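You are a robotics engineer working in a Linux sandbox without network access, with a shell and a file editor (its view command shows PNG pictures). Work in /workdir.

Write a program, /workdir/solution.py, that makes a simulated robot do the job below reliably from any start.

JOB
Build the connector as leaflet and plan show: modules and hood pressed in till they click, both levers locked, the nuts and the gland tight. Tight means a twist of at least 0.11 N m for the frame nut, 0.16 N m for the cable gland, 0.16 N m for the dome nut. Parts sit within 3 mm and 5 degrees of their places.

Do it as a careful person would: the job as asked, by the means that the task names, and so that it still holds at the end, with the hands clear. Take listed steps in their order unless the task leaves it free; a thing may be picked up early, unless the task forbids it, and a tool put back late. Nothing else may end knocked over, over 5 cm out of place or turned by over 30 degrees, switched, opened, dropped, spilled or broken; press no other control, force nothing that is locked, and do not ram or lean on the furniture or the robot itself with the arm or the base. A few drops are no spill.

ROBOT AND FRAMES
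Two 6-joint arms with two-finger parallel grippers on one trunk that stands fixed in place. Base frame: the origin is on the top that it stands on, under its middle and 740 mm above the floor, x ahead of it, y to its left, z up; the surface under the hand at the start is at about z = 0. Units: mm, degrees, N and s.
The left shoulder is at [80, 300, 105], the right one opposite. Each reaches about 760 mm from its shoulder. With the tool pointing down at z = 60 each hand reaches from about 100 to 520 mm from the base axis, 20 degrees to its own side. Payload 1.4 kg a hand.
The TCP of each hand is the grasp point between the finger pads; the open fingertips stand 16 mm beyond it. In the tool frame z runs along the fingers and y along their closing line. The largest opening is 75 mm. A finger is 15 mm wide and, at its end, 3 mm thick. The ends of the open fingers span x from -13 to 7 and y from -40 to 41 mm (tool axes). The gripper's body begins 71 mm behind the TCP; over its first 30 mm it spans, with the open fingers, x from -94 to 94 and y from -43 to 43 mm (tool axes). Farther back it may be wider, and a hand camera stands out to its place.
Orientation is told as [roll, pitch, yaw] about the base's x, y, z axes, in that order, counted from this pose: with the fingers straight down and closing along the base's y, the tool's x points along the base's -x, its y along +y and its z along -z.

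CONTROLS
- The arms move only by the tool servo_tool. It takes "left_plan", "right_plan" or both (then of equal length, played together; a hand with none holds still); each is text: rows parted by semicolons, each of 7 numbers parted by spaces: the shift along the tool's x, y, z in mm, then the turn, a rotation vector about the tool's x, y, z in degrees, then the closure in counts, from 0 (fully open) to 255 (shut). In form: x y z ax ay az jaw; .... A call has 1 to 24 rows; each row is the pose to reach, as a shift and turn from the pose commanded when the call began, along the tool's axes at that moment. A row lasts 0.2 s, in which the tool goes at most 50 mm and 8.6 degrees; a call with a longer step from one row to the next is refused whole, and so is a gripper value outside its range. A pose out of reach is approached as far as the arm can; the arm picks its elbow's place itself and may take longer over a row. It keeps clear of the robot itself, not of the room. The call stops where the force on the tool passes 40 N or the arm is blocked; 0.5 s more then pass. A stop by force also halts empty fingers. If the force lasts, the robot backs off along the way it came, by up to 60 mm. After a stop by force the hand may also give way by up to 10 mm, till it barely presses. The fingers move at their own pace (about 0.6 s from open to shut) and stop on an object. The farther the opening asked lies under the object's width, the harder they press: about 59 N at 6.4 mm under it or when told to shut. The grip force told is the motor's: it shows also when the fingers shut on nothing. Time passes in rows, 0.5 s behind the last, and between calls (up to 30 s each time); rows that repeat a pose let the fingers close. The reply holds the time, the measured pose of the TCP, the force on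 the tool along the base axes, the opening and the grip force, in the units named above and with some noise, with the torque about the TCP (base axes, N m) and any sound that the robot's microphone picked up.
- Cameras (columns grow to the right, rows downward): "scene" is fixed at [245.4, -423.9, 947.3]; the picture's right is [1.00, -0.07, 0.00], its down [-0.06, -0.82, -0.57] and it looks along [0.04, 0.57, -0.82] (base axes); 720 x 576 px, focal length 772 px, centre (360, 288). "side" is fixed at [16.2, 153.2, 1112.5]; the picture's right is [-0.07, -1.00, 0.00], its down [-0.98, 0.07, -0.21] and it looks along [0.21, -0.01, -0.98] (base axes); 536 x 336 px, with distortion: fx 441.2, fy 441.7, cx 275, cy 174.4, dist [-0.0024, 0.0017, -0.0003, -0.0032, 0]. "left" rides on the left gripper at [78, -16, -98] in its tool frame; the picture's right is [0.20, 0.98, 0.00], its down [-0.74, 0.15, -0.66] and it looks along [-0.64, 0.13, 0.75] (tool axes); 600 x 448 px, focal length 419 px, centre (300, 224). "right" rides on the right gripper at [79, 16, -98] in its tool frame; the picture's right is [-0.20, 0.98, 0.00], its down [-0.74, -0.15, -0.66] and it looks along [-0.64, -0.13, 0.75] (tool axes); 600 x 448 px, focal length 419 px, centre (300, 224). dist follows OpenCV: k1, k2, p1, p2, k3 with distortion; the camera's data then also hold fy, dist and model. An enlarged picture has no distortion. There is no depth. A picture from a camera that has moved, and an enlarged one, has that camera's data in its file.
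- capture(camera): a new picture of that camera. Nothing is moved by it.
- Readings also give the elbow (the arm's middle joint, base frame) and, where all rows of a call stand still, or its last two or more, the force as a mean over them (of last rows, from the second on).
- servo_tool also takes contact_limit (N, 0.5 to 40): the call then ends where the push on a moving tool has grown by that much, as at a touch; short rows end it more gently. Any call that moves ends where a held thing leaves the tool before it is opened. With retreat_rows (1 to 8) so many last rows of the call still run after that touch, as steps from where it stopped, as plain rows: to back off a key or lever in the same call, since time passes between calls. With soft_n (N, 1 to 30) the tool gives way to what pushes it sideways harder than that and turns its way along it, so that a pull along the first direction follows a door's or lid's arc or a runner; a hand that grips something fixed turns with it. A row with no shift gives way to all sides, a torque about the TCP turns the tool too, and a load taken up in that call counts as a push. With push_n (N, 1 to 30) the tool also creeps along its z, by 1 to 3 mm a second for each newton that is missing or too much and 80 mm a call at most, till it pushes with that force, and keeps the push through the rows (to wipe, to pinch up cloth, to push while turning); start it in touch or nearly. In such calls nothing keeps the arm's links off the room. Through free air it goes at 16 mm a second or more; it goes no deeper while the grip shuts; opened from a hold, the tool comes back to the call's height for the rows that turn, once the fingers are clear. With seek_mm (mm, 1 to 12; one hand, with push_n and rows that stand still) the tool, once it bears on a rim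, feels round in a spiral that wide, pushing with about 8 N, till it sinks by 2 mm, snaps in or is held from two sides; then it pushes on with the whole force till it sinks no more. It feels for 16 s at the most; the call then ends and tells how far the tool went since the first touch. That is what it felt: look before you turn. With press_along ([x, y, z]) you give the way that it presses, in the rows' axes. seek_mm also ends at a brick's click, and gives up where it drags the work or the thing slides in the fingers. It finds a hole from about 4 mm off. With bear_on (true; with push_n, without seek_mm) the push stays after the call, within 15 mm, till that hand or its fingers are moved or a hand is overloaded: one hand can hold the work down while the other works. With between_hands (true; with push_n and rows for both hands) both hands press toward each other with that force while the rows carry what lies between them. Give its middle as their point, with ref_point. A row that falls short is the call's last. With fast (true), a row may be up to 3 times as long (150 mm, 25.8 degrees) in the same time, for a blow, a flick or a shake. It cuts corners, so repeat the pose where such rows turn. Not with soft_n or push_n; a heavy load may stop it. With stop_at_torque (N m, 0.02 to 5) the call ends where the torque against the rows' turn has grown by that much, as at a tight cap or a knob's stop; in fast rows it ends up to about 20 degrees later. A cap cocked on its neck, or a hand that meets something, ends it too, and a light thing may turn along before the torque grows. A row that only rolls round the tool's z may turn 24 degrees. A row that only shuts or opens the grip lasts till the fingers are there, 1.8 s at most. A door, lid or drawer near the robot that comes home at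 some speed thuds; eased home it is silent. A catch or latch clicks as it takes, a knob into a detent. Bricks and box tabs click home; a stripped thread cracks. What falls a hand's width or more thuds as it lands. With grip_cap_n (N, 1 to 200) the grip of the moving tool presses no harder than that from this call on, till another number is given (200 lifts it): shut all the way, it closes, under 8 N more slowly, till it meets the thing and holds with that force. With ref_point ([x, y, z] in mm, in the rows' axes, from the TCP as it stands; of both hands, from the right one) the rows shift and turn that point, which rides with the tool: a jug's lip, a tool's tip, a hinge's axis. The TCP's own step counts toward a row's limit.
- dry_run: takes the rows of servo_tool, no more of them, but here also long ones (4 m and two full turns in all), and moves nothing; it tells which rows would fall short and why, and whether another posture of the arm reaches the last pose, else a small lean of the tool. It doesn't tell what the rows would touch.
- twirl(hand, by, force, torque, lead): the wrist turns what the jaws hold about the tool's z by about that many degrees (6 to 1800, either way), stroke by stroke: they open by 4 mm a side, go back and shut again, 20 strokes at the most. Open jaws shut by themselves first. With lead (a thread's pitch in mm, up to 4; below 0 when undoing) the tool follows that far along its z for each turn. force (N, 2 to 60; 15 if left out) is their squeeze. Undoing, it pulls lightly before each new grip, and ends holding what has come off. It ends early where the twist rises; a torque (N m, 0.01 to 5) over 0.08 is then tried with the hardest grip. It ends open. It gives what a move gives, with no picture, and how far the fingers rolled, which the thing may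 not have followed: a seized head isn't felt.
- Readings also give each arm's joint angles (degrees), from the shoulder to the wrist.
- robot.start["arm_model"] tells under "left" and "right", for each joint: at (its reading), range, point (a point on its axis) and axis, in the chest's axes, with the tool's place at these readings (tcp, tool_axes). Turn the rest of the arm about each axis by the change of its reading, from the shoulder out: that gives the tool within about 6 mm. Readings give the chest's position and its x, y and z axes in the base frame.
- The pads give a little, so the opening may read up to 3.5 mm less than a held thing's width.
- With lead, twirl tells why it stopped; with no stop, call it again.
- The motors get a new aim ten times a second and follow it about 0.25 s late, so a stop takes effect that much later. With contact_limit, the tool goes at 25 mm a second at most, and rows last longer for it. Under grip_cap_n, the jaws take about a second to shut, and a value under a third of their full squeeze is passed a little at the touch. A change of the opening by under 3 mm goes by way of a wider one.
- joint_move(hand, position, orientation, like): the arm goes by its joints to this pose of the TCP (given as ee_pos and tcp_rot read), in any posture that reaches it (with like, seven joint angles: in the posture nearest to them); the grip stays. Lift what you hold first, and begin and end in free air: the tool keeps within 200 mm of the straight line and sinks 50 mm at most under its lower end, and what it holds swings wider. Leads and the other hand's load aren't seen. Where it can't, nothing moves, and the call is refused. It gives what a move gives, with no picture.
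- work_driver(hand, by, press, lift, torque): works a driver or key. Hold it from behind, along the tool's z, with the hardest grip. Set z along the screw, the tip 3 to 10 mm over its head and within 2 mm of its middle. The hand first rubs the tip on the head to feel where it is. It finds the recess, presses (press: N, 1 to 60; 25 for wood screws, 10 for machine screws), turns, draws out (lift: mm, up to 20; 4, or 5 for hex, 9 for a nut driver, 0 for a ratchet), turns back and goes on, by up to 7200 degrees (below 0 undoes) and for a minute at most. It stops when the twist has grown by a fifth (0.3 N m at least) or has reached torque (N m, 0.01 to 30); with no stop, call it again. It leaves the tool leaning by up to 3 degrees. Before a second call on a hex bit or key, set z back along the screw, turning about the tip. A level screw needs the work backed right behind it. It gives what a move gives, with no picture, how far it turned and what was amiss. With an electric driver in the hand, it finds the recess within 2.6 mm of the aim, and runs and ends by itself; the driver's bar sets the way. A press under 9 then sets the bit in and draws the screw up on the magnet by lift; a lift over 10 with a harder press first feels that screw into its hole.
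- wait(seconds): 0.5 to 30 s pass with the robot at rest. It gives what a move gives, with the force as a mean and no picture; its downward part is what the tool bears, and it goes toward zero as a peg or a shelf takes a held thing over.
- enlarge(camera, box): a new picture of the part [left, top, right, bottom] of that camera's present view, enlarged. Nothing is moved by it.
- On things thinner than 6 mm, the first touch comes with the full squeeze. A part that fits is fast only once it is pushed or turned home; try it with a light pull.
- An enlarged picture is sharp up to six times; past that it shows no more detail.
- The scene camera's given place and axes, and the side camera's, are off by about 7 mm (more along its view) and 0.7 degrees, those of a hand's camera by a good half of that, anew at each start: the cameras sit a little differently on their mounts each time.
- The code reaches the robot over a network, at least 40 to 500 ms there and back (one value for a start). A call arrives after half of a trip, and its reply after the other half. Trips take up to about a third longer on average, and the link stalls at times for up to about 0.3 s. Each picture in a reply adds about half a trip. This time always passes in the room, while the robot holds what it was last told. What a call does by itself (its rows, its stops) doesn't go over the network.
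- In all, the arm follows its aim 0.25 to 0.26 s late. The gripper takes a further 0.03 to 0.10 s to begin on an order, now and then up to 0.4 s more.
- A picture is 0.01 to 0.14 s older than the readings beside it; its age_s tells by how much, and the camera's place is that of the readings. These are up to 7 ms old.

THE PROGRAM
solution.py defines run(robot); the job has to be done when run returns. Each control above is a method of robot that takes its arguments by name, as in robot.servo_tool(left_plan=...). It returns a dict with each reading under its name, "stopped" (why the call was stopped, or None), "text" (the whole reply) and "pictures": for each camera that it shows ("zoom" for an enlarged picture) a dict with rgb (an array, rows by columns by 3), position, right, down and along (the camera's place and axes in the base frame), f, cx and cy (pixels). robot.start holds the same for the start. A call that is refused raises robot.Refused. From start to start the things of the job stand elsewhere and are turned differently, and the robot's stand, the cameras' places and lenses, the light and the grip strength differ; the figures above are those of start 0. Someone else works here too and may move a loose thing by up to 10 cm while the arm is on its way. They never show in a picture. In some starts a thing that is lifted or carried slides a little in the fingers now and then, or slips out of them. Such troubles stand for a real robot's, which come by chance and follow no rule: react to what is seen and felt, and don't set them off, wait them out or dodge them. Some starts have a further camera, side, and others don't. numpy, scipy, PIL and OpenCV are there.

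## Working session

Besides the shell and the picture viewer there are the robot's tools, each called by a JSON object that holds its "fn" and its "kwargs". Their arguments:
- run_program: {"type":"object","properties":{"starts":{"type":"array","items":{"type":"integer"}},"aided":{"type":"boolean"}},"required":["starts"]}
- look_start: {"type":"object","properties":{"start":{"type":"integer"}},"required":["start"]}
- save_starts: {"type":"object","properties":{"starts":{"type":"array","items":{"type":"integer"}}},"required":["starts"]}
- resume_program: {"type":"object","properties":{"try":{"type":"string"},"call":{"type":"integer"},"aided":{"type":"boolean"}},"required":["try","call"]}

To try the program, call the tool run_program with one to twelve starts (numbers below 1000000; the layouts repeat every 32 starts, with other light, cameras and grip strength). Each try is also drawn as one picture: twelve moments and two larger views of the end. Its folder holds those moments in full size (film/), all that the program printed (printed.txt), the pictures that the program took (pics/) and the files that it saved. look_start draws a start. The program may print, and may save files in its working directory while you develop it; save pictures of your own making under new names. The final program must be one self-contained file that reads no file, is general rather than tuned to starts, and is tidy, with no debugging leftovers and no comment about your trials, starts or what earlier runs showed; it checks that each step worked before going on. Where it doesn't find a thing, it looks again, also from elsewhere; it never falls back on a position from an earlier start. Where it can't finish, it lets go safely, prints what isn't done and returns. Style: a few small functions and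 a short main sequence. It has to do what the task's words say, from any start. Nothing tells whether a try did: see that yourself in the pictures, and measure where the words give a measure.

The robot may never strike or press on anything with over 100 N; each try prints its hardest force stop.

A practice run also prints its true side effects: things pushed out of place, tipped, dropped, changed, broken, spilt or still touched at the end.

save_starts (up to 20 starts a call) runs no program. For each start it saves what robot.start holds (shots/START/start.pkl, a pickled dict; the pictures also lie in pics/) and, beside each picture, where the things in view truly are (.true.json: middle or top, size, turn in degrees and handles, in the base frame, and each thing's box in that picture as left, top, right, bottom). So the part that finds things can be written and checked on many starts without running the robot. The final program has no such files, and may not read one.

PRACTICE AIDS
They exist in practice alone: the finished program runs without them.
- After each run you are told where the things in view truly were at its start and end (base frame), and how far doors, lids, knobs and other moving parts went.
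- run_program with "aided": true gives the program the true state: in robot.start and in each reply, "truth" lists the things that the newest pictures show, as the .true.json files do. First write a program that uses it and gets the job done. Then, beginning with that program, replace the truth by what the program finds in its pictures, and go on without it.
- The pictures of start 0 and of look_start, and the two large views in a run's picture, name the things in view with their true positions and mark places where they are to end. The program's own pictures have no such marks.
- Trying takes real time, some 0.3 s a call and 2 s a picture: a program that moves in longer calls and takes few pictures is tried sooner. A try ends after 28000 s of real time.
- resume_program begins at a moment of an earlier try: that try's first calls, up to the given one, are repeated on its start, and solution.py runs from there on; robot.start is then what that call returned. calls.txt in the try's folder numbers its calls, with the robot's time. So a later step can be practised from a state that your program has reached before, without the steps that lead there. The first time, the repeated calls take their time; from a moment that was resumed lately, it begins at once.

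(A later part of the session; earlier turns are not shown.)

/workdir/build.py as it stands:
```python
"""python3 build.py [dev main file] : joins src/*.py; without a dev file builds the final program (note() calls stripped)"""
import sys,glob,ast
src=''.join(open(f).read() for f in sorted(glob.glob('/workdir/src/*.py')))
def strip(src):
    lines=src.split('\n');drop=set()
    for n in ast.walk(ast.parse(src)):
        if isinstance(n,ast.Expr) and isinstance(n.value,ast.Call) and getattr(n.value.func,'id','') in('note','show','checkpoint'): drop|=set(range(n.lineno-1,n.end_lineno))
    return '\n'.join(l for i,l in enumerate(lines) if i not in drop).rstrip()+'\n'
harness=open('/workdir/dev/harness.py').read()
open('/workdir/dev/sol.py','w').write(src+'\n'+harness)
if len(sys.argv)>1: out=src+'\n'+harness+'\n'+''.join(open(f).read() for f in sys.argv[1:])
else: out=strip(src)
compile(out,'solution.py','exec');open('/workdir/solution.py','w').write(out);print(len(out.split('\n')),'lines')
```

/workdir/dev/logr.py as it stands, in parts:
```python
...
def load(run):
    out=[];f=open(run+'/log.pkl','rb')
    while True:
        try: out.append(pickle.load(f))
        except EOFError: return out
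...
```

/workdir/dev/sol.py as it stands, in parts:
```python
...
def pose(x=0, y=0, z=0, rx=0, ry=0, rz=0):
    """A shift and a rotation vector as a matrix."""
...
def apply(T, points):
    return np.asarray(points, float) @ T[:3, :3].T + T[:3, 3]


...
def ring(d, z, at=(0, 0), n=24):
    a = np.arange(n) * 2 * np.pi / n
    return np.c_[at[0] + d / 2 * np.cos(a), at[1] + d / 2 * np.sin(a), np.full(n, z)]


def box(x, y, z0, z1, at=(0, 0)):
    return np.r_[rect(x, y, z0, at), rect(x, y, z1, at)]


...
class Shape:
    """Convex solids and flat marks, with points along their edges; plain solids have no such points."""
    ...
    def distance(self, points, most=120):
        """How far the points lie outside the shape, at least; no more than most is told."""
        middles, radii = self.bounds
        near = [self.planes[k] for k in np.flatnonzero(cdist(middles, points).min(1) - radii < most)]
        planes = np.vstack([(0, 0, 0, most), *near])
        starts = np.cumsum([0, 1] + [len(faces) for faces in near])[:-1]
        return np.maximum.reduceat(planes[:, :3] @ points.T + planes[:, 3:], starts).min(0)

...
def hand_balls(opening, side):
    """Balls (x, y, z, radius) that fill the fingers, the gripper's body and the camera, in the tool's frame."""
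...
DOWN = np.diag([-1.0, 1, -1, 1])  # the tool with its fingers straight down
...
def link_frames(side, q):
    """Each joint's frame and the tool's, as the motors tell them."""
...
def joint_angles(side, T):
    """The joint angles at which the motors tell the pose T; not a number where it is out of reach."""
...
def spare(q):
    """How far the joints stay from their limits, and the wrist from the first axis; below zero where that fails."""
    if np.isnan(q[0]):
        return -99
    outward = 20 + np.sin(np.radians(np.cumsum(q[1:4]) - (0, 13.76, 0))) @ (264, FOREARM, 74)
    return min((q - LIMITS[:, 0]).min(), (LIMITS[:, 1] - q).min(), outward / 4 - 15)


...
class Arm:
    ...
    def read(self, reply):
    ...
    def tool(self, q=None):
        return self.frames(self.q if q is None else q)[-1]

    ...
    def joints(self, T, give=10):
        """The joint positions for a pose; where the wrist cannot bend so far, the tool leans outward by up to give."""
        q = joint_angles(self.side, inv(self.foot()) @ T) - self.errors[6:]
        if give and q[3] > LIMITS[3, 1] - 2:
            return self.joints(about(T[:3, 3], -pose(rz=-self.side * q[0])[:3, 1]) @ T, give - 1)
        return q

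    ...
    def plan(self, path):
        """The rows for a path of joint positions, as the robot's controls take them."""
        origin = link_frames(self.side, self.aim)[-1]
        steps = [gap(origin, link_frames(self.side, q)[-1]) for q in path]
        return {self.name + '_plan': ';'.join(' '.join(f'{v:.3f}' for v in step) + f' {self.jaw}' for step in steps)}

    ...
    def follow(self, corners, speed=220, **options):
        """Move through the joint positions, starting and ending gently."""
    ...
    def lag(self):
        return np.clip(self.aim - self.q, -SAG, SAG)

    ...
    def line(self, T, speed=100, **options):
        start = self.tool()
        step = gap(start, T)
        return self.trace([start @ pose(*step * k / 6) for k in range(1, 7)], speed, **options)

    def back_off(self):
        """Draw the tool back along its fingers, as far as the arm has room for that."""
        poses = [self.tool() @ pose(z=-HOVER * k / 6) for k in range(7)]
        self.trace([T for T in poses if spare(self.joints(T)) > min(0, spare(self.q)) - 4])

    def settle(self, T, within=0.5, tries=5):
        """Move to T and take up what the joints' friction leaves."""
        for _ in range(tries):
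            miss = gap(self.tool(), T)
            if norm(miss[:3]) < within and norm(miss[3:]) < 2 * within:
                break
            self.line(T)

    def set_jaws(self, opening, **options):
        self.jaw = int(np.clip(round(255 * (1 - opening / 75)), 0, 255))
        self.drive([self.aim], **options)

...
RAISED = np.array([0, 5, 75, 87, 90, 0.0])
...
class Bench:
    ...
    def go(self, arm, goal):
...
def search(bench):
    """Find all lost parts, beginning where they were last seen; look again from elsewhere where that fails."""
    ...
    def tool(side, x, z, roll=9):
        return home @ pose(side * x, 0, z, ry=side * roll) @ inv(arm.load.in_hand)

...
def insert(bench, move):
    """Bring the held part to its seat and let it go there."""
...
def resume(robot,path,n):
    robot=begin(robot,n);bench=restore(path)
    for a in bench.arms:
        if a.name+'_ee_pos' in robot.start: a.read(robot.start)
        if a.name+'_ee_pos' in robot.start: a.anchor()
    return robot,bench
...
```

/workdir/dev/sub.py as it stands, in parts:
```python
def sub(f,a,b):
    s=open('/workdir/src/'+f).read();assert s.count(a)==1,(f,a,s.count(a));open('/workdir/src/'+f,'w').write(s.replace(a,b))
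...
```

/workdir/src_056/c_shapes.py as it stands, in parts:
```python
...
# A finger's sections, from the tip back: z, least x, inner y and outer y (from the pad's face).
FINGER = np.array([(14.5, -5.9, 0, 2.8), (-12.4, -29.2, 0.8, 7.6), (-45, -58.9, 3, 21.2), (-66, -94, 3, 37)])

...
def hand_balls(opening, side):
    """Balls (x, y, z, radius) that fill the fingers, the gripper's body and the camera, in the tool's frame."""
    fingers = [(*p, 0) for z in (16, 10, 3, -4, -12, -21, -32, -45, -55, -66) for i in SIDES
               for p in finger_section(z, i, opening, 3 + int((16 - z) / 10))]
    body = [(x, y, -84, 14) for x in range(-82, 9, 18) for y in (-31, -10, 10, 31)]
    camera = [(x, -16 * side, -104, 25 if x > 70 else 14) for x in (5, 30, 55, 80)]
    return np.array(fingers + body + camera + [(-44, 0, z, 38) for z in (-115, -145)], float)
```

View /workdir/pics/m.png

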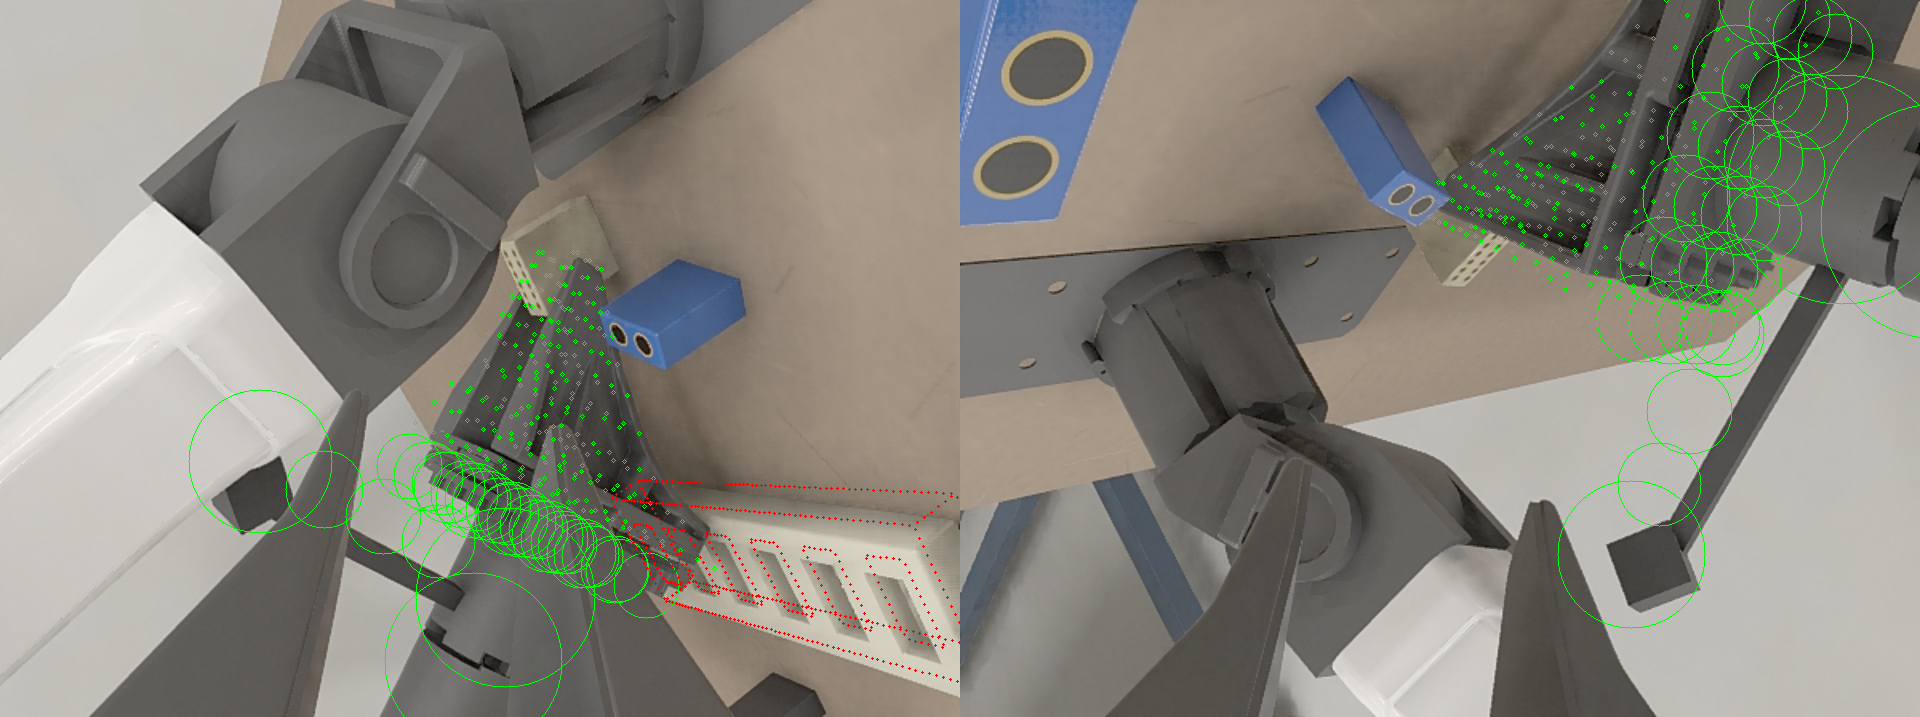

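```bash
cd /workdir/dev && cat t_self.py | cut -c1-260; cat m_x.py | cut -c1-220 | head -40; timeout 500 python3 t_self2.py 2>&1 | tail -45
```

```text
import sys,re;sys.path.insert(0,'/workdir/dev')
from sol import *
from collections import Counter
D=pickle.load(open('/workdir/runs/047_start5/self.pkl','rb'))
B=[];F=[];C=Counter()
for side,path,text in D:
    m=re.search(r'\(row (\d+): ([^;(]*).*?short by ([\d.]+) mm',text)
    if not m: C[text[:40]]+=1;F+=[(side,path[-1])];continue
    k=int(m[1]);C[m[2],k>5]+=1
    if k>5 and 'body' in m[2]:
        B.append((side,path[k-2],path[k-1],float(m[3])))
if __name__=='__main__':
    print(C);print(Counter(b[3] for b in B))
    A=type('A',(Arm,),dict(__init__=lambda s,side:s.__dict__.update(side=side,errors=0*ERRORS)))
    arms={s:A(s) for s in SIDES};rows=[]
    for side,a,b,s in B:
        hand,links=arms[side].balls((a+b)/2,40);G=cdist(hand[:,:3],links[:9,:3])-hand[:,3:]-45
        i,j=np.unravel_index(G.argmin(),G.shape);T=arms[side].tool((a+b)/2)
        rows.append((side,G.min(),j,*apply(inv(T),hand[i,:3]),*hand[i,:3]-(60,300*side,0),((a+b)/2)[0],((a+b)/2)[2]))
    R=np.array(rows);print(np.percentile(R[:,1],[0,5,25,50,75,95,100]))
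    print(R[np.argsort(R[:,1])][::len(R)//70].round())
    g=np.array([ball_gap(h,l[:9]) for h,l in (arms[s].balls(q,40) for s,q in F)]);print(len(F),np.percentile(g,[0,1,5,25,50]))
def run(robot):
    robot=begin(robot);bench=Bench(robot)
    global search
    search=lambda b:0
    survey(bench,calibrate(bench))
    lay=start_no()%32
    for t in pickle.load(open('/workdir/truth_all.pkl','rb'))[lay]:
        if t['name'] in('leaflet','module plan'): print('true',t['name'],gap(true_base(lay),pose(*t['centre'][:2],rz=t['yaw']+90)@pose(-t['size'][1]/2))[[0,1,5]].round())
    print(*[l for l in open('dbg.txt') if 'board' in l])
[[ 104.  -20.  -96.    7.]
 [   0.   38.  -44.   11.]
 [  -9.  -12.  -37.   36.]
 [ -68.   27.  -46.   21.]
 [ -82.  -16.  -42.   31.]
 [ -52.    4. -113.   44.]
 [  -5.   18.   -1.   18.]
 [ -13.  -11.  -16.   32.]
 [  43.  -11.  -92.   -1.]
 [ -34.   -7. -216.   51.]] [  60.   47.  -29.  -10.  -70.   65.  -12.   37.   25.   46.   15. -161.   43.   74.   50.]
[-27. -13.  -7.  -2.   0.   2.   8.  14.  26.] [-14.  -7.   2.]
Counter({np.int64(0): 253, np.int64(1): 72, np.int64(2): 62, np.int64(4): 53, np.int64(7): 52, np.int64(6): 44, np.int64(3): 28, np.int64(5): 13, np.int64(9): 11, np.int64(8): 4}) Counter({np.int64(1): 371, np.int64(4): 185, np.int64(3): 20, np.int64(2): 15, np.int64(0): 1})
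26 9 3 [201.  81.  39.] [ 7. -0. -7.] [178.  99. 168.] [ 93.   2. 146.  31. 138. -91.]
18 6 4 [ 81. 166.  69.] [ -1.   0. -10.] [ 16. 151. 183.] [ 57. -22. 137.  70.  84.  56.]
18 1 4 [161. 172.  21.] [ 8.  1. -6.] [ 33. 139.  18.] [ 92. -18. 153.  58. 143. 106.]
17 9 3 [194. 172.  25.] [ 6.  4. -7.] [156. 185. 151.] [ 87.  14. 138.  55. 130. -39.]
16 9 3 [180. 101.  29.] [ 6.  1. -8.] [178. 117. 160.] [ 93.   7. 136.  49. 125. -70.]
14 7 4 [119. 190.  47.] [-4.  0. -9.] [184. 266. 132.] [ 54. -10. 135.  72.  71. -66.]
14 1 4 [117. 144.  28.] [ 8. -1. -6.] [-15. 148.  33.] [107. -19. 149.  59. 140. 102.]
13 0 4 [157.  94.  43.] [ 5. -6. -6.] [ 48. 169.  52.] [ 70. -49. 165.  15. 104.  28.]
13 0 4 [244. 283.  51.] [ 7.  2. -7.] [123. 233.  67.] [ 22. -53. 158.  36. 116.  28.]
12 6 4 [ 81. 169.  58.] [ -1.   0. -10.] [ 12. 184. 170.] [ 64. -19. 137.  66.  86.  39.]
12 9 3 [124. 116.  62.] [ 7.  1. -7.] [ -8. 110.  70.] [ 98.  -5. 131.  71. 137.  94.]
12 3 1 [225. 290. 129.] [ 5. -5. -7.] [229. 309. 260.] [-56. -35. 145.  79.  49.  78.]
```

```bash
cd /workdir && cat > dev/m_y.py <<'EOF'
def run(robot):
    robot,bench=resume(robot,'/workdir/runs/056_start184/ck_07.pkl',618)
    try:
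        L,R=bench.arms
        L.set_jaws(25);bench.go(L,RAISED+(-50,0,0,0,0,0))
        for lean in (0,30,42,52,62,72):
            F=pose(60,300,0,rz=50)
            def T(z): return F@pose(200 if lean<45 else 160,0,z)@pose(ry=lean)@DOWN
            h=max(16*math.cos(math.radians(lean)),94*math.sin(math.radians(lean))-58*math.cos(math.radians(lean)))
            L.follow([L.joints(T(h+50))]);L.settle(T(h+18),1.5,3);out=[]
            for z in np.arange(h+13,h-16,-4):
                L.follow([L.joints(T(z))+(lag if z<h+13 else (lag:=L.lag()))],30)
                t=L.tool();out.append((round(z-h),round(apply(t,(-94,0,-58))[2],1),round(apply(t,(-6,0,14.5))[2],1),round(L.force[2])))
            print(lean,spare(L.q).round(),[tuple(map(float,o)) for o in out]);L.follow([L.joints(T(h+50))])
        D=[]
        bench.go(L,RAISED+(0,0,20,-10,0,0));R.back_off();bench.go(R,RAISED+(0,0,20,-10,0,0))
        for arm,az,op in ((L,-30,25),(L,-30,60),(L,-70,25),(R,-54,25)):
          for yaw,lean,tilt in product(range(-120,121,20),(0,18,36),(0,15,-15,28,-28)):
            if op==60 and tilt: continue
            def T(r,z=26): return pose(60,300*arm.side,0,rz=az)@pose(r,0,z,rz=yaw)@pose(ry=lean)@pose(rx=tilt)@DOWN
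            rs=np.linspace(200,55,20);qs=[joint_angles(arm.side,T(r)) for r in rs];ok=[spare(q)>0 for q in qs]
            n=ok.index(False) if False in ok else 20
            if n<8: continue
            q0=joint_angles(arm.side,T(200,80))
            if spare(q0)<0: q0=qs[0]
            path=np.vstack([np.linspace(arm.aim,q0,5)[1:],qs[:n]]);arm.jaw=round(255*(1-op/75))
            D.append((arm.side,az,op,yaw,lean,tilt,rs[:n],path,robot.dry_run(**arm.plan(path))['text']))
        pickle.dump(D,open('self.pkl','wb'));print(len(D))
    except Exception: traceback.print_exc(file=sys.stdout)
EOF
python3 build.py dev/m_y.py
```

```text
2118 lines
```

{"fn": "resume_program", "kwargs": {"try": "056_start184", "call": 618}}

```text
start 184: the program ran to its end; ended at 1308 s after 54 calls; force stops 0; side effects: conn rack is still touched; picture: runs/058_start184/film.png
truly, at the start (base frame, mm): module frame middle [115.0, -10.0, 11.0], turned -115.0 degrees; sealing bung middle [110.0, -153.0, 20.0], turned 140.0 degrees; frame nut middle [248.0, 104.0, 13.0], turned -120.0 degrees; frame nut middle [209.0, 299.0, 13.0], turned -22.0 degrees; power module middle [354.0, -421.0, 18.0], turned -5.0 degrees; air module middle [392.0, -23.0, 18.0], turned 3.0 degrees; signal module middle [195.0, -514.0, 18.0], turned 81.0 degrees; signal module middle [119.0, -381.0, 18.0], turned 95.0 degrees; air module middle [153.0, -330.0, 18.0], turned -26.0 degrees; power module middle [494.0, -163.0, 18.0], turned -107.0 degrees; connector hood middle [331.0, 144.0, 33.0], turned 103.0 degrees; cable gland middle [375.0, -340.0, 16.0], turned -79.0 degrees; dome nut middle [428.0, -135.0, 11.0], turned 2.0 degrees; right locking lever middle [283.0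, -199.0, 41.0], turned to 35.0 degrees (shut 0.0, open 35.0); module holder middle [263.0, -365.0, 9.0], turned -90.0 degrees; module plan middle [600.0, -348.0, 89.0], turned -110.0 degrees
truly, at the end (base frame, mm): module frame middle [283.0, -110.0, 67.0], turned -90.0 degrees; sealing bung middle [110.0, -153.0, 20.0], turned 140.0 degrees; frame nut middle [283.0, -46.0, 83.0], turned -22.0 degrees; frame nut middle [232.0, -240.0, 8.0], turned -89.0 degrees; power module middle [354.0, -421.0, 18.0], turned -5.0 degrees; air module middle [284.0, -135.0, 110.0], turned 90.0 degrees; signal module middle [195.0, -514.0, 18.0], turned 81.0 degrees; signal module middle [120.0, -384.0, 18.0], turned 79.0 degrees; air module middle [153.0, -330.0, 18.0], turned -26.0 degrees; power module middle [283.0, -140.0, 85.0], turned -79.0 degrees; connector hood middle [331.0, 144.0, 33.0], turned 103.0 degrees; cable gland middle [375.0, -340.0, 16.0], turned -79.0 degrees; dome nut middle [428.0, -135.0, 11.0], turned 2.0 degrees; module holder middle [269.0, -371.0, 9.0], turned -93.0 degrees; right locking lever middle [283.0, -199.0, 41.0], turned to 35.0 degrees (shut 0.0, open 35.0); left locking lever middle [283.0, -21.0, 41.0], turned to 35.0 degrees (shut 0.0, open 35.0)
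truly, parts that move: right locking lever turns from 0 (shut) to 35 (open) degrees: 35 at the start, 35 to 35 on the way, 35 at the end; left locking lever turns from 0 (shut) to 35 (open) degrees: 35 at the start, 35 to 35 on the way, 35 at the end
0 36.0 [(13.0, 86.8, 14.4, 2.0), (9.0, 83.9, 11.4, 2.0), (5.0, 79.8, 7.4, 0.0), (1.0, 75.7, 3.3, 3.0), (-3.0, 75.6, 3.2, 6.0), (-7.0, 75.4, 3.0, 9.0), (-11.0, 75.4, 2.9, 12.0), (-15.0, 75.2, 2.8, 16.0)]
30 11.0 [(13.0, 30.8, 11.8, 1.0), (9.0, 26.9, 8.0, 0.0), (5.0, 22.7, 3.9, 1.0), (1.0, 22.5, 3.7, 3.0), (-3.0, 22.1, 3.5, 6.0), (-7.0, 22.1, 3.5, 8.0), (-11.0, 21.8, 3.4, 10.0), (-15.0, 21.6, 3.2, 12.0)]
42 1.0 [(13.0, 22.8, 18.8, 0.0), (9.0, 15.5, 14.1, 1.0), (5.0, 10.4, 10.6, 0.0), (1.0, 4.4, 6.8, 0.0), (-3.0, 3.2, 7.6, 4.0), (-7.0, 3.0, 7.8, 6.0), (-11.0, 2.9, 8.1, 6.0), (-15.0, 2.7, 8.1, 8.0)]
52 -0.0 [(13.0, 32.2, 37.3, 2.0), (9.0, 28.5, 33.9, 0.0), (5.0, 24.1, 29.5, 1.0), (1.0, 17.1, 25.1, 0.0), (-3.0, 10.4, 21.6, 0.0), (-7.0, 5.3, 18.5, 0.0), (-11.0, 3.5, 19.0, 4.0), (-15.0, 3.3, 21.0, 6.0)]
Traceback (most recent call last):
  File "solution.py", line 2098, in run
    L.follow([L.joints(T(h+50))]);L.settle(T(h+18),1.5,3);out=[]
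                                  ~~~~~~~~^^^^^^^^^^^^^^^
  File "solution.py", line 642, in settle
    self.line(T)
    ~~~~~~~~~^^^
  File "solution.py", line 629, in line
    return self.trace([start @ pose(*step * k / 6) for k in range(1, 7)], speed, **options)
           ~~~~~~~~~~^^^^^^^^^^^^^^^^^^^^^^^^^^^^^^^^^^^^^^^^^^^^^^^^^^^^^^^^^^^^^^^^^^^^^^
  File "solution.py", line 614, in trace
    raise Trouble(f'the {self.name} arm cannot reach a pose')
<run_path>.Trouble: the left arm cannot reach a pose
```

```bash
cd /workdir && python3 - <<'EOF'
import sys,re;sys.path.insert(0,'dev')
from sub import *
sub('c_shapes.py',"(-45, -58.9, 3, 21.2), (-66, -94, 3, 37)])","(-45, -58.9, 3, 21.2), (-56, -94, 3, 30), (-66, -94, 3, 37)])")
sub('c_shapes.py',"-32, -45, -55, -66)","-32, -45, -50, -56, -66)")
s=open('dev/m_y.py').read()
a=s.index("        for lean in (0,30");b=s.index("        D=[]")
open('dev/m_y.py','w').write(s[:a]+s[b:])
EOF
python3 build.py dev/m_y.py
```

```text
2109 lines
```

{"fn": "resume_program", "kwargs": {"try": "056_start184", "call": 618}}

```text
start 184: the program ran to its end; ended at 1459 s after 619 calls; force stops 0; side effects: conn module is still touched; picture: runs/059_start184/film.png
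truly, at the start (base frame, mm): module frame middle [115.0, -10.0, 11.0], turned -115.0 degrees; sealing bung middle [110.0, -153.0, 20.0], turned 140.0 degrees; frame nut middle [248.0, 104.0, 13.0], turned -120.0 degrees; frame nut middle [209.0, 299.0, 13.0], turned -22.0 degrees; power module middle [354.0, -421.0, 18.0], turned -5.0 degrees; air module middle [392.0, -23.0, 18.0], turned 3.0 degrees; signal module middle [195.0, -514.0, 18.0], turned 81.0 degrees; signal module middle [119.0, -381.0, 18.0], turned 95.0 degrees; air module middle [153.0, -330.0, 18.0], turned -26.0 degrees; power module middle [494.0, -163.0, 18.0], turned -107.0 degrees; connector hood middle [331.0, 144.0, 33.0], turned 103.0 degrees; cable gland middle [375.0, -340.0, 16.0], turned -79.0 degrees; dome nut middle [428.0, -135.0, 11.0], turned 2.0 degrees; right locking lever middle [283.0, -199.0, 41.0], turned to 35.0 degrees (shut 0.0, open 35.0); module holder middle [263.0, -365.0, 9.0], turned -90.0 degrees; module plan middle [600.0, -348.0, 89.0], turned -110.0 degrees
truly, at the end (base frame, mm): module frame middle [283.0, -110.0, 67.0], turned -90.0 degrees; sealing bung middle [110.0, -153.0, 20.0], turned 140.0 degrees; frame nut middle [283.0, -46.0, 83.0], turned -22.0 degrees; frame nut middle [232.0, -240.0, 8.0], turned -89.0 degrees; power module middle [354.0, -421.0, 18.0], turned -5.0 degrees; air module middle [284.0, -135.0, 110.0], turned 90.0 degrees; signal module middle [315.0, -299.0, 124.0], turned 91.0 degrees; air module middle [153.0, -330.0, 18.0], turned -26.0 degrees; power module middle [283.0, -140.0, 85.0], turned -79.0 degrees; connector hood middle [331.0, 144.0, 33.0], turned 103.0 degrees; cable gland middle [375.0, -340.0, 16.0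], turned -79.0 degrees; dome nut middle [428.0, -135.0, 11.0], turned 2.0 degrees; right locking lever middle [283.0, -199.0, 41.0], turned to 35.0 degrees (shut 0.0, open 35.0); module holder middle [269.0, -371.0, 9.0], turned -92.0 degrees; module plan middle [600.0, -348.0, 89.0], turned -110.0 degrees; left locking lever middle [283.0, -21.0, 41.0], turned to 35.0 degrees (shut 0.0, open 35.0)
truly, parts that move: right locking lever turns from 0 (shut) to 35 (open) degrees: 35 at the start, 35 to 35 on the way, 35 at the end; left locking lever turns from 0 (shut) to 35 (open) degrees: 35 at the start, 35 to 35 on the way, 35 at the end
612
```

```bash
cd /workdir && cat > /tmp/g.py <<'EOF'
import pickle,re,numpy as np,collections
D=pickle.load(open('/workdir/runs/059_start184/self.pkl','rb'))
tab=collections.defaultdict(dict)
for side,az,op,yaw,lean,tilt,rs,path,text in D:
    m=re.search(r'\(row (\d+): ([^;(]*).*?short by ([\d.]+) mm',text)
    if not m: v='<%d'%rs[-1]
    elif int(m[1])<=5: v='?'
    else: v='%d'%(rs[int(m[1])-5]+float(m[3]))+('' if 'body' in m[2] else 'j')
    tab[side,az,op,lean,tilt][yaw]=v
print(' '*24,*['%5d'%y for y in range(-120,121,20)])
for k in sorted(tab): print('%-24s'%str(k),*['%5s'%tab[k].get(y,'') for y in range(-120,121,20)])
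EOF
python3 /tmp/g.py
```

```text
                          -120  -100   -80   -60   -40   -20     0    20    40    60    80   100   120
(-1, -54, 25, 0, -28)      122   112   101    94    92    93   126   179   187   163   129   151      
(-1, -54, 25, 0, -15)      128   118   106    98    97    98   145   173   169   126   121   131   154
(-1, -54, 25, 0, 0)        140   128   115   108   107   118   163   163   133    98   103   107   127
(-1, -54, 25, 0, 15)       156   141   129   123   122   152   164   143    86    85    94    96    98
(-1, -54, 25, 0, 28)             158   140   141   147   171   156   112    86    85    92    94    93
(-1, -54, 25, 18, -28)     133   113   101    93    92    93    92   147   166   157   128   142      
(-1, -54, 25, 18, -15)     147   121   106    99    94    93   110   142   151   133   109   121   145
(-1, -54, 25, 18, 0)       166   132   115   108   104    99   125   130   125    99    92   102   125
(-1, -54, 25, 18, 15)      190   153   130   123   115   123   129   115    96    81    89    94    96
(-1, -54, 25, 18, 28)            174   148   139   127   140   126   101    84    82    88    93    93
(-1, -54, 25, 36, -28)     133   112   100    92    93    93    91   111   138   154   141   127   199
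(-1, -54, 25, 36, -15)     147   121   106    99    94    93    90   104   118   129   117   109   140
(-1, -54, 25, 36, 0)       171   139   118   109   100    94    91    96   100   101    91    94   111
(-1, -54, 25, 36, 15)      195   160   137   123   111    99    93    87    83    78    86    92    93
(-1, -54, 25, 36, 28)        ?   184   162   138   121   105    96    89    82    78    87    92    93
(1, -70, 25, 0, -28)         ?   129   125   123   123   121   155   171   147   129   159   167      
(1, -70, 25, 0, -15)         ?   135   126   125   125   142   164   153   113   129   144   150   149
(1, -70, 25, 0, 0)           ?   143   136   135   134   162   162   118   113   125   133   136   136
(1, -70, 25, 0, 15)          ?   154   148   147   168   173   145   111   113   121   124   125   126
(1, -70, 25, 0, 28)              173   166   164   188   180   126   111   113   120   123   123   123
(1, -70, 25, 18, -28)        ?     ?   123   123   123   120   127   140   127   122   147   165      
(1, -70, 25, 18, -15)        ?   186   126   124   122   120   128   122   110   120   136   147   155
(1, -70, 25, 18, 0)          ?   144   136   131   125   129   125   109   110   118   124   133   137
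(1, -70, 25, 18, 15)         ?   165     ?   199   154   142   114   109   110   117   122   124   126
(1, -70, 25, 18, 28)             182   167     ?     ?   176   115   108   109   117   123   123   122
(1, -70, 25, 36, -28)        ?     ?     ?   198   122   119   113   108   107   118   136   163   199
(1, -70, 25, 36, -15)        ?     ?     ?     ?   122   119   113   108   108   117   126   144   164
(1, -70, 25, 36, 0)          ?     ?     ?     ?     ?   119   114   108   108   116   122   128   140
(1, -70, 25, 36, 15)         ?   169     ?     ?     ?   127   114   107   108   115   121   123   125
(1, -70, 25, 36, 28)         ?   187     ?     ?     ?     ?   127   106   108   115   122   123   123
(1, -30, 25, 0, -28)        97    91    80    78    77   112   156   170   147   117   137   151      
(1, -30, 25, 0, -15)       104   100    89    90    85   143   164   152   112   115   129   135   147
(1, -30, 25, 0, 0)         127   112   104   102   135   162   162   120    91   103   111   112   125
(1, -30, 25, 0, 15)        154   131   122   127   168   173   145    77    83    88    91    92   104
(1, -30, 25, 0, 28)              152   129   161   188   179   125    71    75    77    76    76    86
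(1, -30, 25, 18, -28)      129   102    82    68    69   101   126   140   127   108   122   143      
(1, -30, 25, 18, -15)      147   113    91    76    97   115   129   123    98    94   116   130   146
(1, -30, 25, 18, 0)        164   129   102   100   125   129   125    94    68    83    99   111   126
(1, -30, 25, 18, 15)       183   147   122   134   150   142   110    59    64    74    82    91   100
(1, -30, 25, 18, 28)             170   136   156   166   147    82    64   <55    64    69    75    82
(1, -30, 25, 36, -28)      132   102    82    67    69    77    93   104   102   101   101   123   199
(1, -30, 25, 36, -15)      147   114    91    79    83    86    92    92    81    76    94   120   142
(1, -30, 25, 36, 0)        171   130   107   101   100    96    89    75   <55    62    81   103   122
(1, -30, 25, 36, 15)       188   154   125   128   118   104    82   <55   <55    61    68    81    99
(1, -30, 25, 36, 28)       200   170   142   153   138   110    72    60   <55    61    64    67    80
(1, -30, 60, 0, 0)         127   112   104   102   135   162   162   120    91   103   111   112   125
(1, -30, 60, 18, 0)        164   129   102   100   125   129   125    94    68    83    99   111   126
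(1, -30, 60, 36, 0)        171   130   107   101   100    96    89    75   <55    62    81   103   122
```

```bash
cd /workdir && python3 build.py dev/m_full.py >/dev/null && sed -n 60,171p src/a_geometry.py && cat > dev/t_guard.py <<'EOF'
import sys,re;sys.path.insert(0,'/workdir/dev')
from sol import *
from t_self import B as B0
from scipy.optimize import least_squares
D=pickle.load(open('/workdir/runs/059_start184/self.pkl','rb'))
Q=[]
for side,az,op,yaw,lean,tilt,rs,path,text in D:
    m=re.search(r'\(row (\d+): ([^;(]*).*?short by ([\d.]+) mm',text)
    if m and int(m[1])>5 and 'body' in m[2] and float(m[3])<14:
        k=int(m[1]);r=rs[k-5]+float(m[3])-2
        T=pose(60,300*side,0,rz=az)@pose(r,0,26,rz=yaw)@pose(ry=lean)@pose(rx=tilt)@DOWN
        Q.append((side,joint_angles(side,T)))
n1=len(Q)
for side,a,b,s in B0:
    if s<14: Q.append((side,b+(a-b)*np.clip((s-2.5)/9,0,1)))
M=lambda s:np.diag([1,s,1,1.])
FR=np.array([M(s)@np.array(link_frames(s,q))@M(s) for s,q in Q])
EOF
cat > /tmp/g2.py <<'EOF'
import sys;sys.path.insert(0,'/workdir/dev')
from t_guard import *
print(n1,len(Q))
H=hand_balls(40,1);P=np.einsum('nij,kj->nki',FR[:,6,:3,:3],H[:,:3])+FR[:,6,None,:3,3]
hull=Shape(plain=[np.r_[box(76,205,0,3,(60,300)),ring(70,64,(60,300),12)]])
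d1=np.array([(hull.distance(p)-H[:,3]) for p in P])
def seg(P,a,b):
    d=b-a;t=np.clip(((P-a)*d).sum(-1)/(d*d).sum(-1),0,1);return norm(P-a-t[...,None]*d,axis=-1)
d2=seg(P,FR[:,1,None,:3,3],FR[:,2,None,:3,3])-H[:,3]
cam=(H[:,0]>25)
import matplotlib
EOF
sed -i '$d' /tmp/g2.py; cat >> /tmp/g2.py <<'EOF'
a,b,c=d1.min(1),d2[:,~cam].min(1),d2[:,cam].min(1)
im=np.full((500,1500,3),255,np.uint8)
for k,(u,v) in enumerate(((a,b),(a,c),(b,c))):
    for t in range(0,120,20):
        cv2.line(im,(500*k+20+4*t,0),(500*k+20+4*t,499),(220,220,220));cv2.line(im,(500*k,480-4*t),(500*k+499,480-4*t),(220,220,220))
    for i in range(len(u)):
        if u[i]<118: cv2.circle(im,(int(500*k+20+4*u[i]),int(480-4*v[i])),2,(0,0,255) if i<n1 else (255,0,0),-1)
cv2.imwrite('/workdir/pics/m.png',im)
EOF
python3 /tmp/g2.py
```

```text
def carry(T):
    """The matrix that takes a small shift and turn from T's axes to the outer ones."""
    A = np.zeros((6, 6))
    A[:3, :3] = A[3:, 3:] = T[:3, :3]
    x, y, z = np.radians(T[:3, 3])
    A[:3, 3:] = np.array([(0, -z, y), (z, 0, -x), (-y, x, 0)]) @ T[:3, :3]
    return A


def heading(T):
    return np.degrees(np.arctan2(T[1, 0], T[0, 0]))


def upright(T, z=0):
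    """The pose on a level surface that is nearest to T."""
    return pose(T[0, 3], T[1, 3], z, rz=heading(T))


def ranked(entries):
    """The entries by their first item, the highest first."""
    return sorted(entries, key=lambda entry: -entry[0])


def rect(x, y, z, at=(0, 0)):
    return np.array([[at[0] + i * x / 2, at[1] + j * y / 2, z] for i, j in ((1, 1), (-1, 1), (-1, -1), (1, -1))])


def ring(d, z, at=(0, 0), n=24):
    a = np.arange(n) * 2 * np.pi / n
    return np.c_[at[0] + d / 2 * np.cos(a), at[1] + d / 2 * np.sin(a), np.full(n, z)]


def box(x, y, z0, z1, at=(0, 0)):
    return np.r_[rect(x, y, z0, at), rect(x, y, z1, at)]


def rod(d, z0, z1, at=(0, 0), n=24):
    return np.r_[ring(d, z0, at, n), ring(d, z1, at, n)]


class Shape:
    """Convex solids and flat marks, with points along their edges; plain solids have no such points."""

    def __init__(self, solids=(), marks=(), plain=(), step=2.0):
        self.solids = [np.asarray(points, float) for points in (*solids, *plain)]
        hulls = [ConvexHull(points) for points in self.solids]
        self.planes = [np.unique(hull.equations.round(5), axis=0) for hull in hulls]
        lines = []
        for hull in hulls[:len(solids)]:
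            for i, neighbours in enumerate(hull.neighbors):
                for j in neighbours[neighbours > i]:
                    n1, n2 = hull.equations[[i, j], :3]
                    if n1 @ n2 < 0.9999:
                        ends = hull.points[np.intersect1d(hull.simplices[i], hull.simplices[j])]
                        lines.append((*ends, n1, n2, n1 @ n2 < 0.85))
        for points in marks:
            n = unit(np.cross(points[1] - points[0], points[2] - points[1]))
            lines += [(a, b, n, n, True) for a, b in zip(points, np.roll(points, -1, 0))]
        rows = [np.zeros((0, 13))]
        for a, b, n1, n2, sharp in lines:
            count = max(1, round(norm(b - a) / step))
            along = (np.arange(count)[:, None] + 0.5) / count
            rows.append(np.c_[a + (b - a) * along, np.tile(np.r_[unit(b - a), n1, n2, sharp], (count, 1))])
        self.edges = np.vstack(rows)  # point, direction, both faces' normals, sharp or not

    def plus(self, other, T):
        """This shape with another one set at T."""
        both, edges = Shape(), other.edges.copy()
        edges[:, :12] = (edges[:, :12].reshape(-1, 3) @ T[:3, :3].T).reshape(-1, 12)
        edges[:, :3] += T[:3, 3]
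        both.solids = self.solids + [apply(T, points) for points in other.solids]
        both.planes = self.planes + [planes @ inv(T) for planes in other.planes]
        both.edges = np.vstack([self.edges, edges])
        return both

    @cached_property
    def bounds(self):
        """A ball around each solid: middles and radii."""
        middles = np.reshape([points.mean(0) for points in self.solids], (-1, 3))
        return middles, np.array([cdist([m], points).max() for m, points in zip(middles, self.solids)])

    def distance(self, points, most=120):
        """How far the points lie outside the shape, at least; no more than most is told."""
        middles, radii = self.bounds
        near = [self.planes[k] for k in np.flatnonzero(cdist(middles, points).min(1) - radii < most)]
        planes = np.vstack([(0, 0, 0, most), *near])
        starts = np.cumsum([0, 1] + [len(faces) for faces in near])[:-1]
        return np.maximum.reduceat(planes[:, :3] @ points.T + planes[:, 3:], starts).min(0)

    def hides(self, eye, points):
        hidden, (middles, radii) = np.zeros(len(points), bool), self.bounds
        ahead = (middles - eye) @ unit(points - eye).T
        passes = ((middles - eye) ** 2).sum(1)[:, None] - ahead ** 2 < radii[:, None] ** 2
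        for k in np.flatnonzero(passes.any(1)):
            planes, rays = self.planes[k], np.flatnonzero(passes[k])
            a = planes[:, :3] @ points[rays].T + planes[:, 3:] + 0.05
            b = (planes[:, :3] @ eye + planes[:, 3] + 0.05)[:, None]
            t = a / (a - b + 1e-12)
            enter = np.where(a > 0, np.where(b > 0, 9, t), 0).max(0)
            hidden[rays] |= enter < np.where((b > 0) & (a <= 0), t, 1).min(0)
        return hidden

    def outline(self, eye):
        """The edge points that show from the eye."""
        edges = self.edges
        sight = unit(eye - edges[:, :3])
        f1, f2 = (sight * edges[:, 6:9]).sum(1), (sight * edges[:, 9:12]).sum(1)
        edges = edges[np.where(edges[:, 12] > 0, np.maximum(f1, f2) > 0.12, f1 * f2 < 0)]
        return edges[~self.hides(eye, edges[:, :3])]


572 1164
```

View /workdir/pics/m.png

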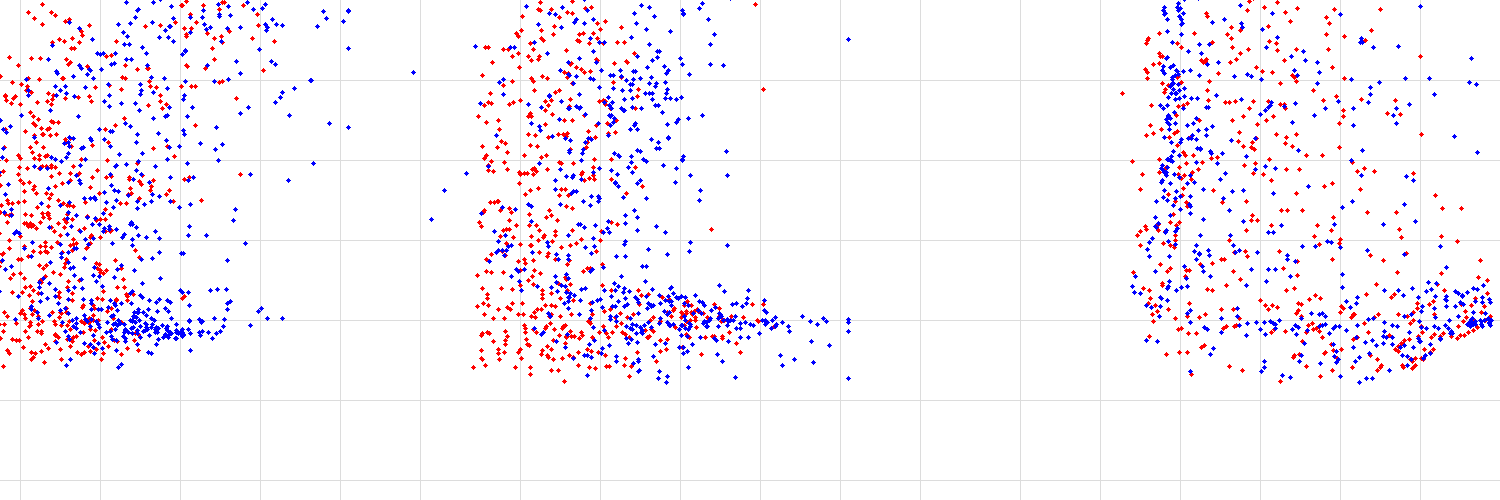

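```bash
cd /workdir && cat > /tmp/g3.py <<'EOF'
import sys;sys.path.insert(0,'/workdir/dev')
from t_guard import *
def seg(P,a,b):
    d=b-a;t=np.clip(((P-a)*d).sum(-1)/(d*d).sum(-1),0,1);return norm(P-a-t[...,None]*d,axis=-1)
for op in (0,25,50,75):
    H=hand_balls(op,1);P=np.einsum('nij,kj->nki',FR[:,6,:3,:3],H[:,:3])+FR[:,6,None,:3,3]
    d2=(seg(P,FR[:,1,None,:3,3],FR[:,2,None,:3,3])-H[:,3]).min(1)
    def parts(x): return np.c_[(seg(P,np.array([60+x[4],300-x[0],x[1]]),np.array([60+x[4],300+x[0],x[1]]))-H[:,3]).min(1)-x[2],d2-x[3]]
    for sel in (slice(0,n1),slice(n1,None)):
        x=least_squares(lambda x:parts(x).min(1)[sel],[65,20,45,38,0],loss='soft_l1',f_scale=3).x
        p=parts(x)[sel];print(op,x.round(1),[np.percentile(p.min(1)[p.argmin(1)==k],[1,5,25,50,75,95,99]).round(0) for k in (0,1)],(p.argmin(1)==0).sum())
EOF
python3 /tmp/g3.py
```

```text
0 [81.7 43.9 30.8 38.1 18. ] [array([-10.,  -8.,  -3.,  -0.,   4.,   9.,  12.]), array([-11., -10.,  -4.,   0.,   4.,   9.,  12.])] 304
0 [524.1  64.1   0.9  42.6  40.3] [array([-31., -17.,  -6.,   1.,   3.,   9.,  22.]), array([-17., -13.,  -4.,  -0.,   6.,  15.,  19.])] 209
25 [82.6 39.5 24.2 37.8 15.7] [array([-8., -7., -2.,  0.,  2.,  6., 19.]), array([-11.,  -9.,  -3.,  -0.,   3.,   7.,   9.])] 285
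25 [409.7  51.7   1.4  41.8  37.9] [array([-26., -17.,  -4.,   0.,   2.,  11.,  23.]), array([-16., -12.,  -4.,   0.,   3.,   7.,  12.])] 201
50 [73.6 33.5 26.  35.8  6.2] [array([-10.,  -9.,  -5.,  -0.,   5.,  13.,  28.]), array([-11.,  -9.,  -5.,   0.,   4.,   8.,  12.])] 272
50 [86.3 43.3 21.2 37.3 13.6] [array([-13.,  -9.,  -3.,  -0.,   4.,  45., 123.]), array([-12.,  -8.,  -4.,  -0.,   4.,   9.,  96.])] 214
75 [ 55.7   4.3  49.3  35.4 -18.2] [array([-16., -11.,  -5.,  -0.,   6.,  17.,  40.]), array([-20., -17.,  -7.,   0.,   5.,  10.,  17.])] 243
75 [74.8 35.8 29.3 34.5  2.1] [array([-16., -14.,  -5.,  -0.,   5.,  42., 119.]), array([-16., -15.,  -8.,   0.,   5.,  12.,  99.])] 211
```

```bash
cd /workdir && cat > /tmp/g3.py <<'EOF'
import sys;sys.path.insert(0,'/workdir/dev')
from t_guard import *
def seg(P,a,b):
    d=b-a;t=np.clip(((P-a)*d).sum(-1)/(d*d).sum(-1),0,1);return norm(P-a-t[...,None]*d,axis=-1)
def bx(P,h,z):
    q=np.abs(P-(60,300,0))-(h[0],h[1],z);return norm(np.maximum(q,0),axis=-1)+np.minimum(q.max(-1),0)
for ops in ((25,25),(25,45),(25,75)):
    P=[];R=[]
    for op,sel in zip(ops,(slice(0,n1),slice(n1,None))):
        H=hand_balls(op,1);P.append(np.einsum('nij,kj->nki',FR[sel,6,:3,:3],H[:,:3])+FR[sel,6,None,:3,3])
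    P=np.vstack(P)
    loc=lambda k,p:(FR[:,k,:3,:3]@np.array(p,float)+FR[:,k,:3,3])[:,None]
    cam=H[:,0]>25
    def parts(x):
        r=H[:,3]+cam*x[7]
        return np.c_[(bx(P,x[:2],x[2])-r).min(1)-x[3],(seg(P,loc(1,(x[5],0,x[6])),loc(1,(x[8],0,264)))-r).min(1)-x[4]]
    x=least_squares(lambda x:parts(x).min(1),[25,90,50,12,38,0,0,0,0],loss='soft_l1',f_scale=3).x
    for sel in (slice(0,n1),slice(n1,None)):
        p=parts(x)[sel];print(ops,x.round(1),[np.percentile(p.min(1)[p.argmin(1)==k],[1,5,25,50,75,95,99]).round(0) for k in (0,1)],(p.argmin(1)==0).sum())
EOF
python3 /tmp/g3.py
```

```text
(25, 25) [ 198.   267.9  226.2 -166.    35.3    7.8   -4.2   -0.5  -36.9] [array([-9., -7., -4., -1.,  1.,  5., 18.]), array([-11.,  -8.,  -4.,  -1.,   2.,   6.,  10.])] 275
(25, 25) [ 198.   267.9  226.2 -166.    35.3    7.8   -4.2   -0.5  -36.9] [array([-15., -10.,  -1.,   3.,   7.,  89., 122.]), array([-12.,  -7.,  -1.,   1.,   3.,   7.,  11.])] 203
(25, 45) [ 259.7  328.3  286.5 -228.2   34.8    3.9   -2.4    2.6  -35.8] [array([-8., -5., -2., -0.,  2.,  7., 15.]), array([-8., -6., -2.,  1.,  3.,  7., 10.])] 285
(25, 45) [ 259.7  328.3  286.5 -228.2   34.8    3.9   -2.4    2.6  -35.8] [array([-17., -12.,  -3.,   0.,   4.,  79., 114.]), array([-8., -6., -3., -0.,  3.,  6.,  8.])] 225
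(25, 75) [ 434.8  501.6  456.5 -403.9   13.2   26.   -19.9    5.3   -7. ] [array([-7., -3., -0.,  1.,  4.,  8., 22.]), array([-8., -5., -2.,  1.,  5., 12., 21.])] 278
(25, 75) [ 434.8  501.6  456.5 -403.9   13.2   26.   -19.9    5.3   -7. ] [array([-23., -18.,  -7.,  -4.,   2.,  39., 105.]), array([-13., -11.,  -5.,  -1.,   2.,   9.,  14.])] 226
```

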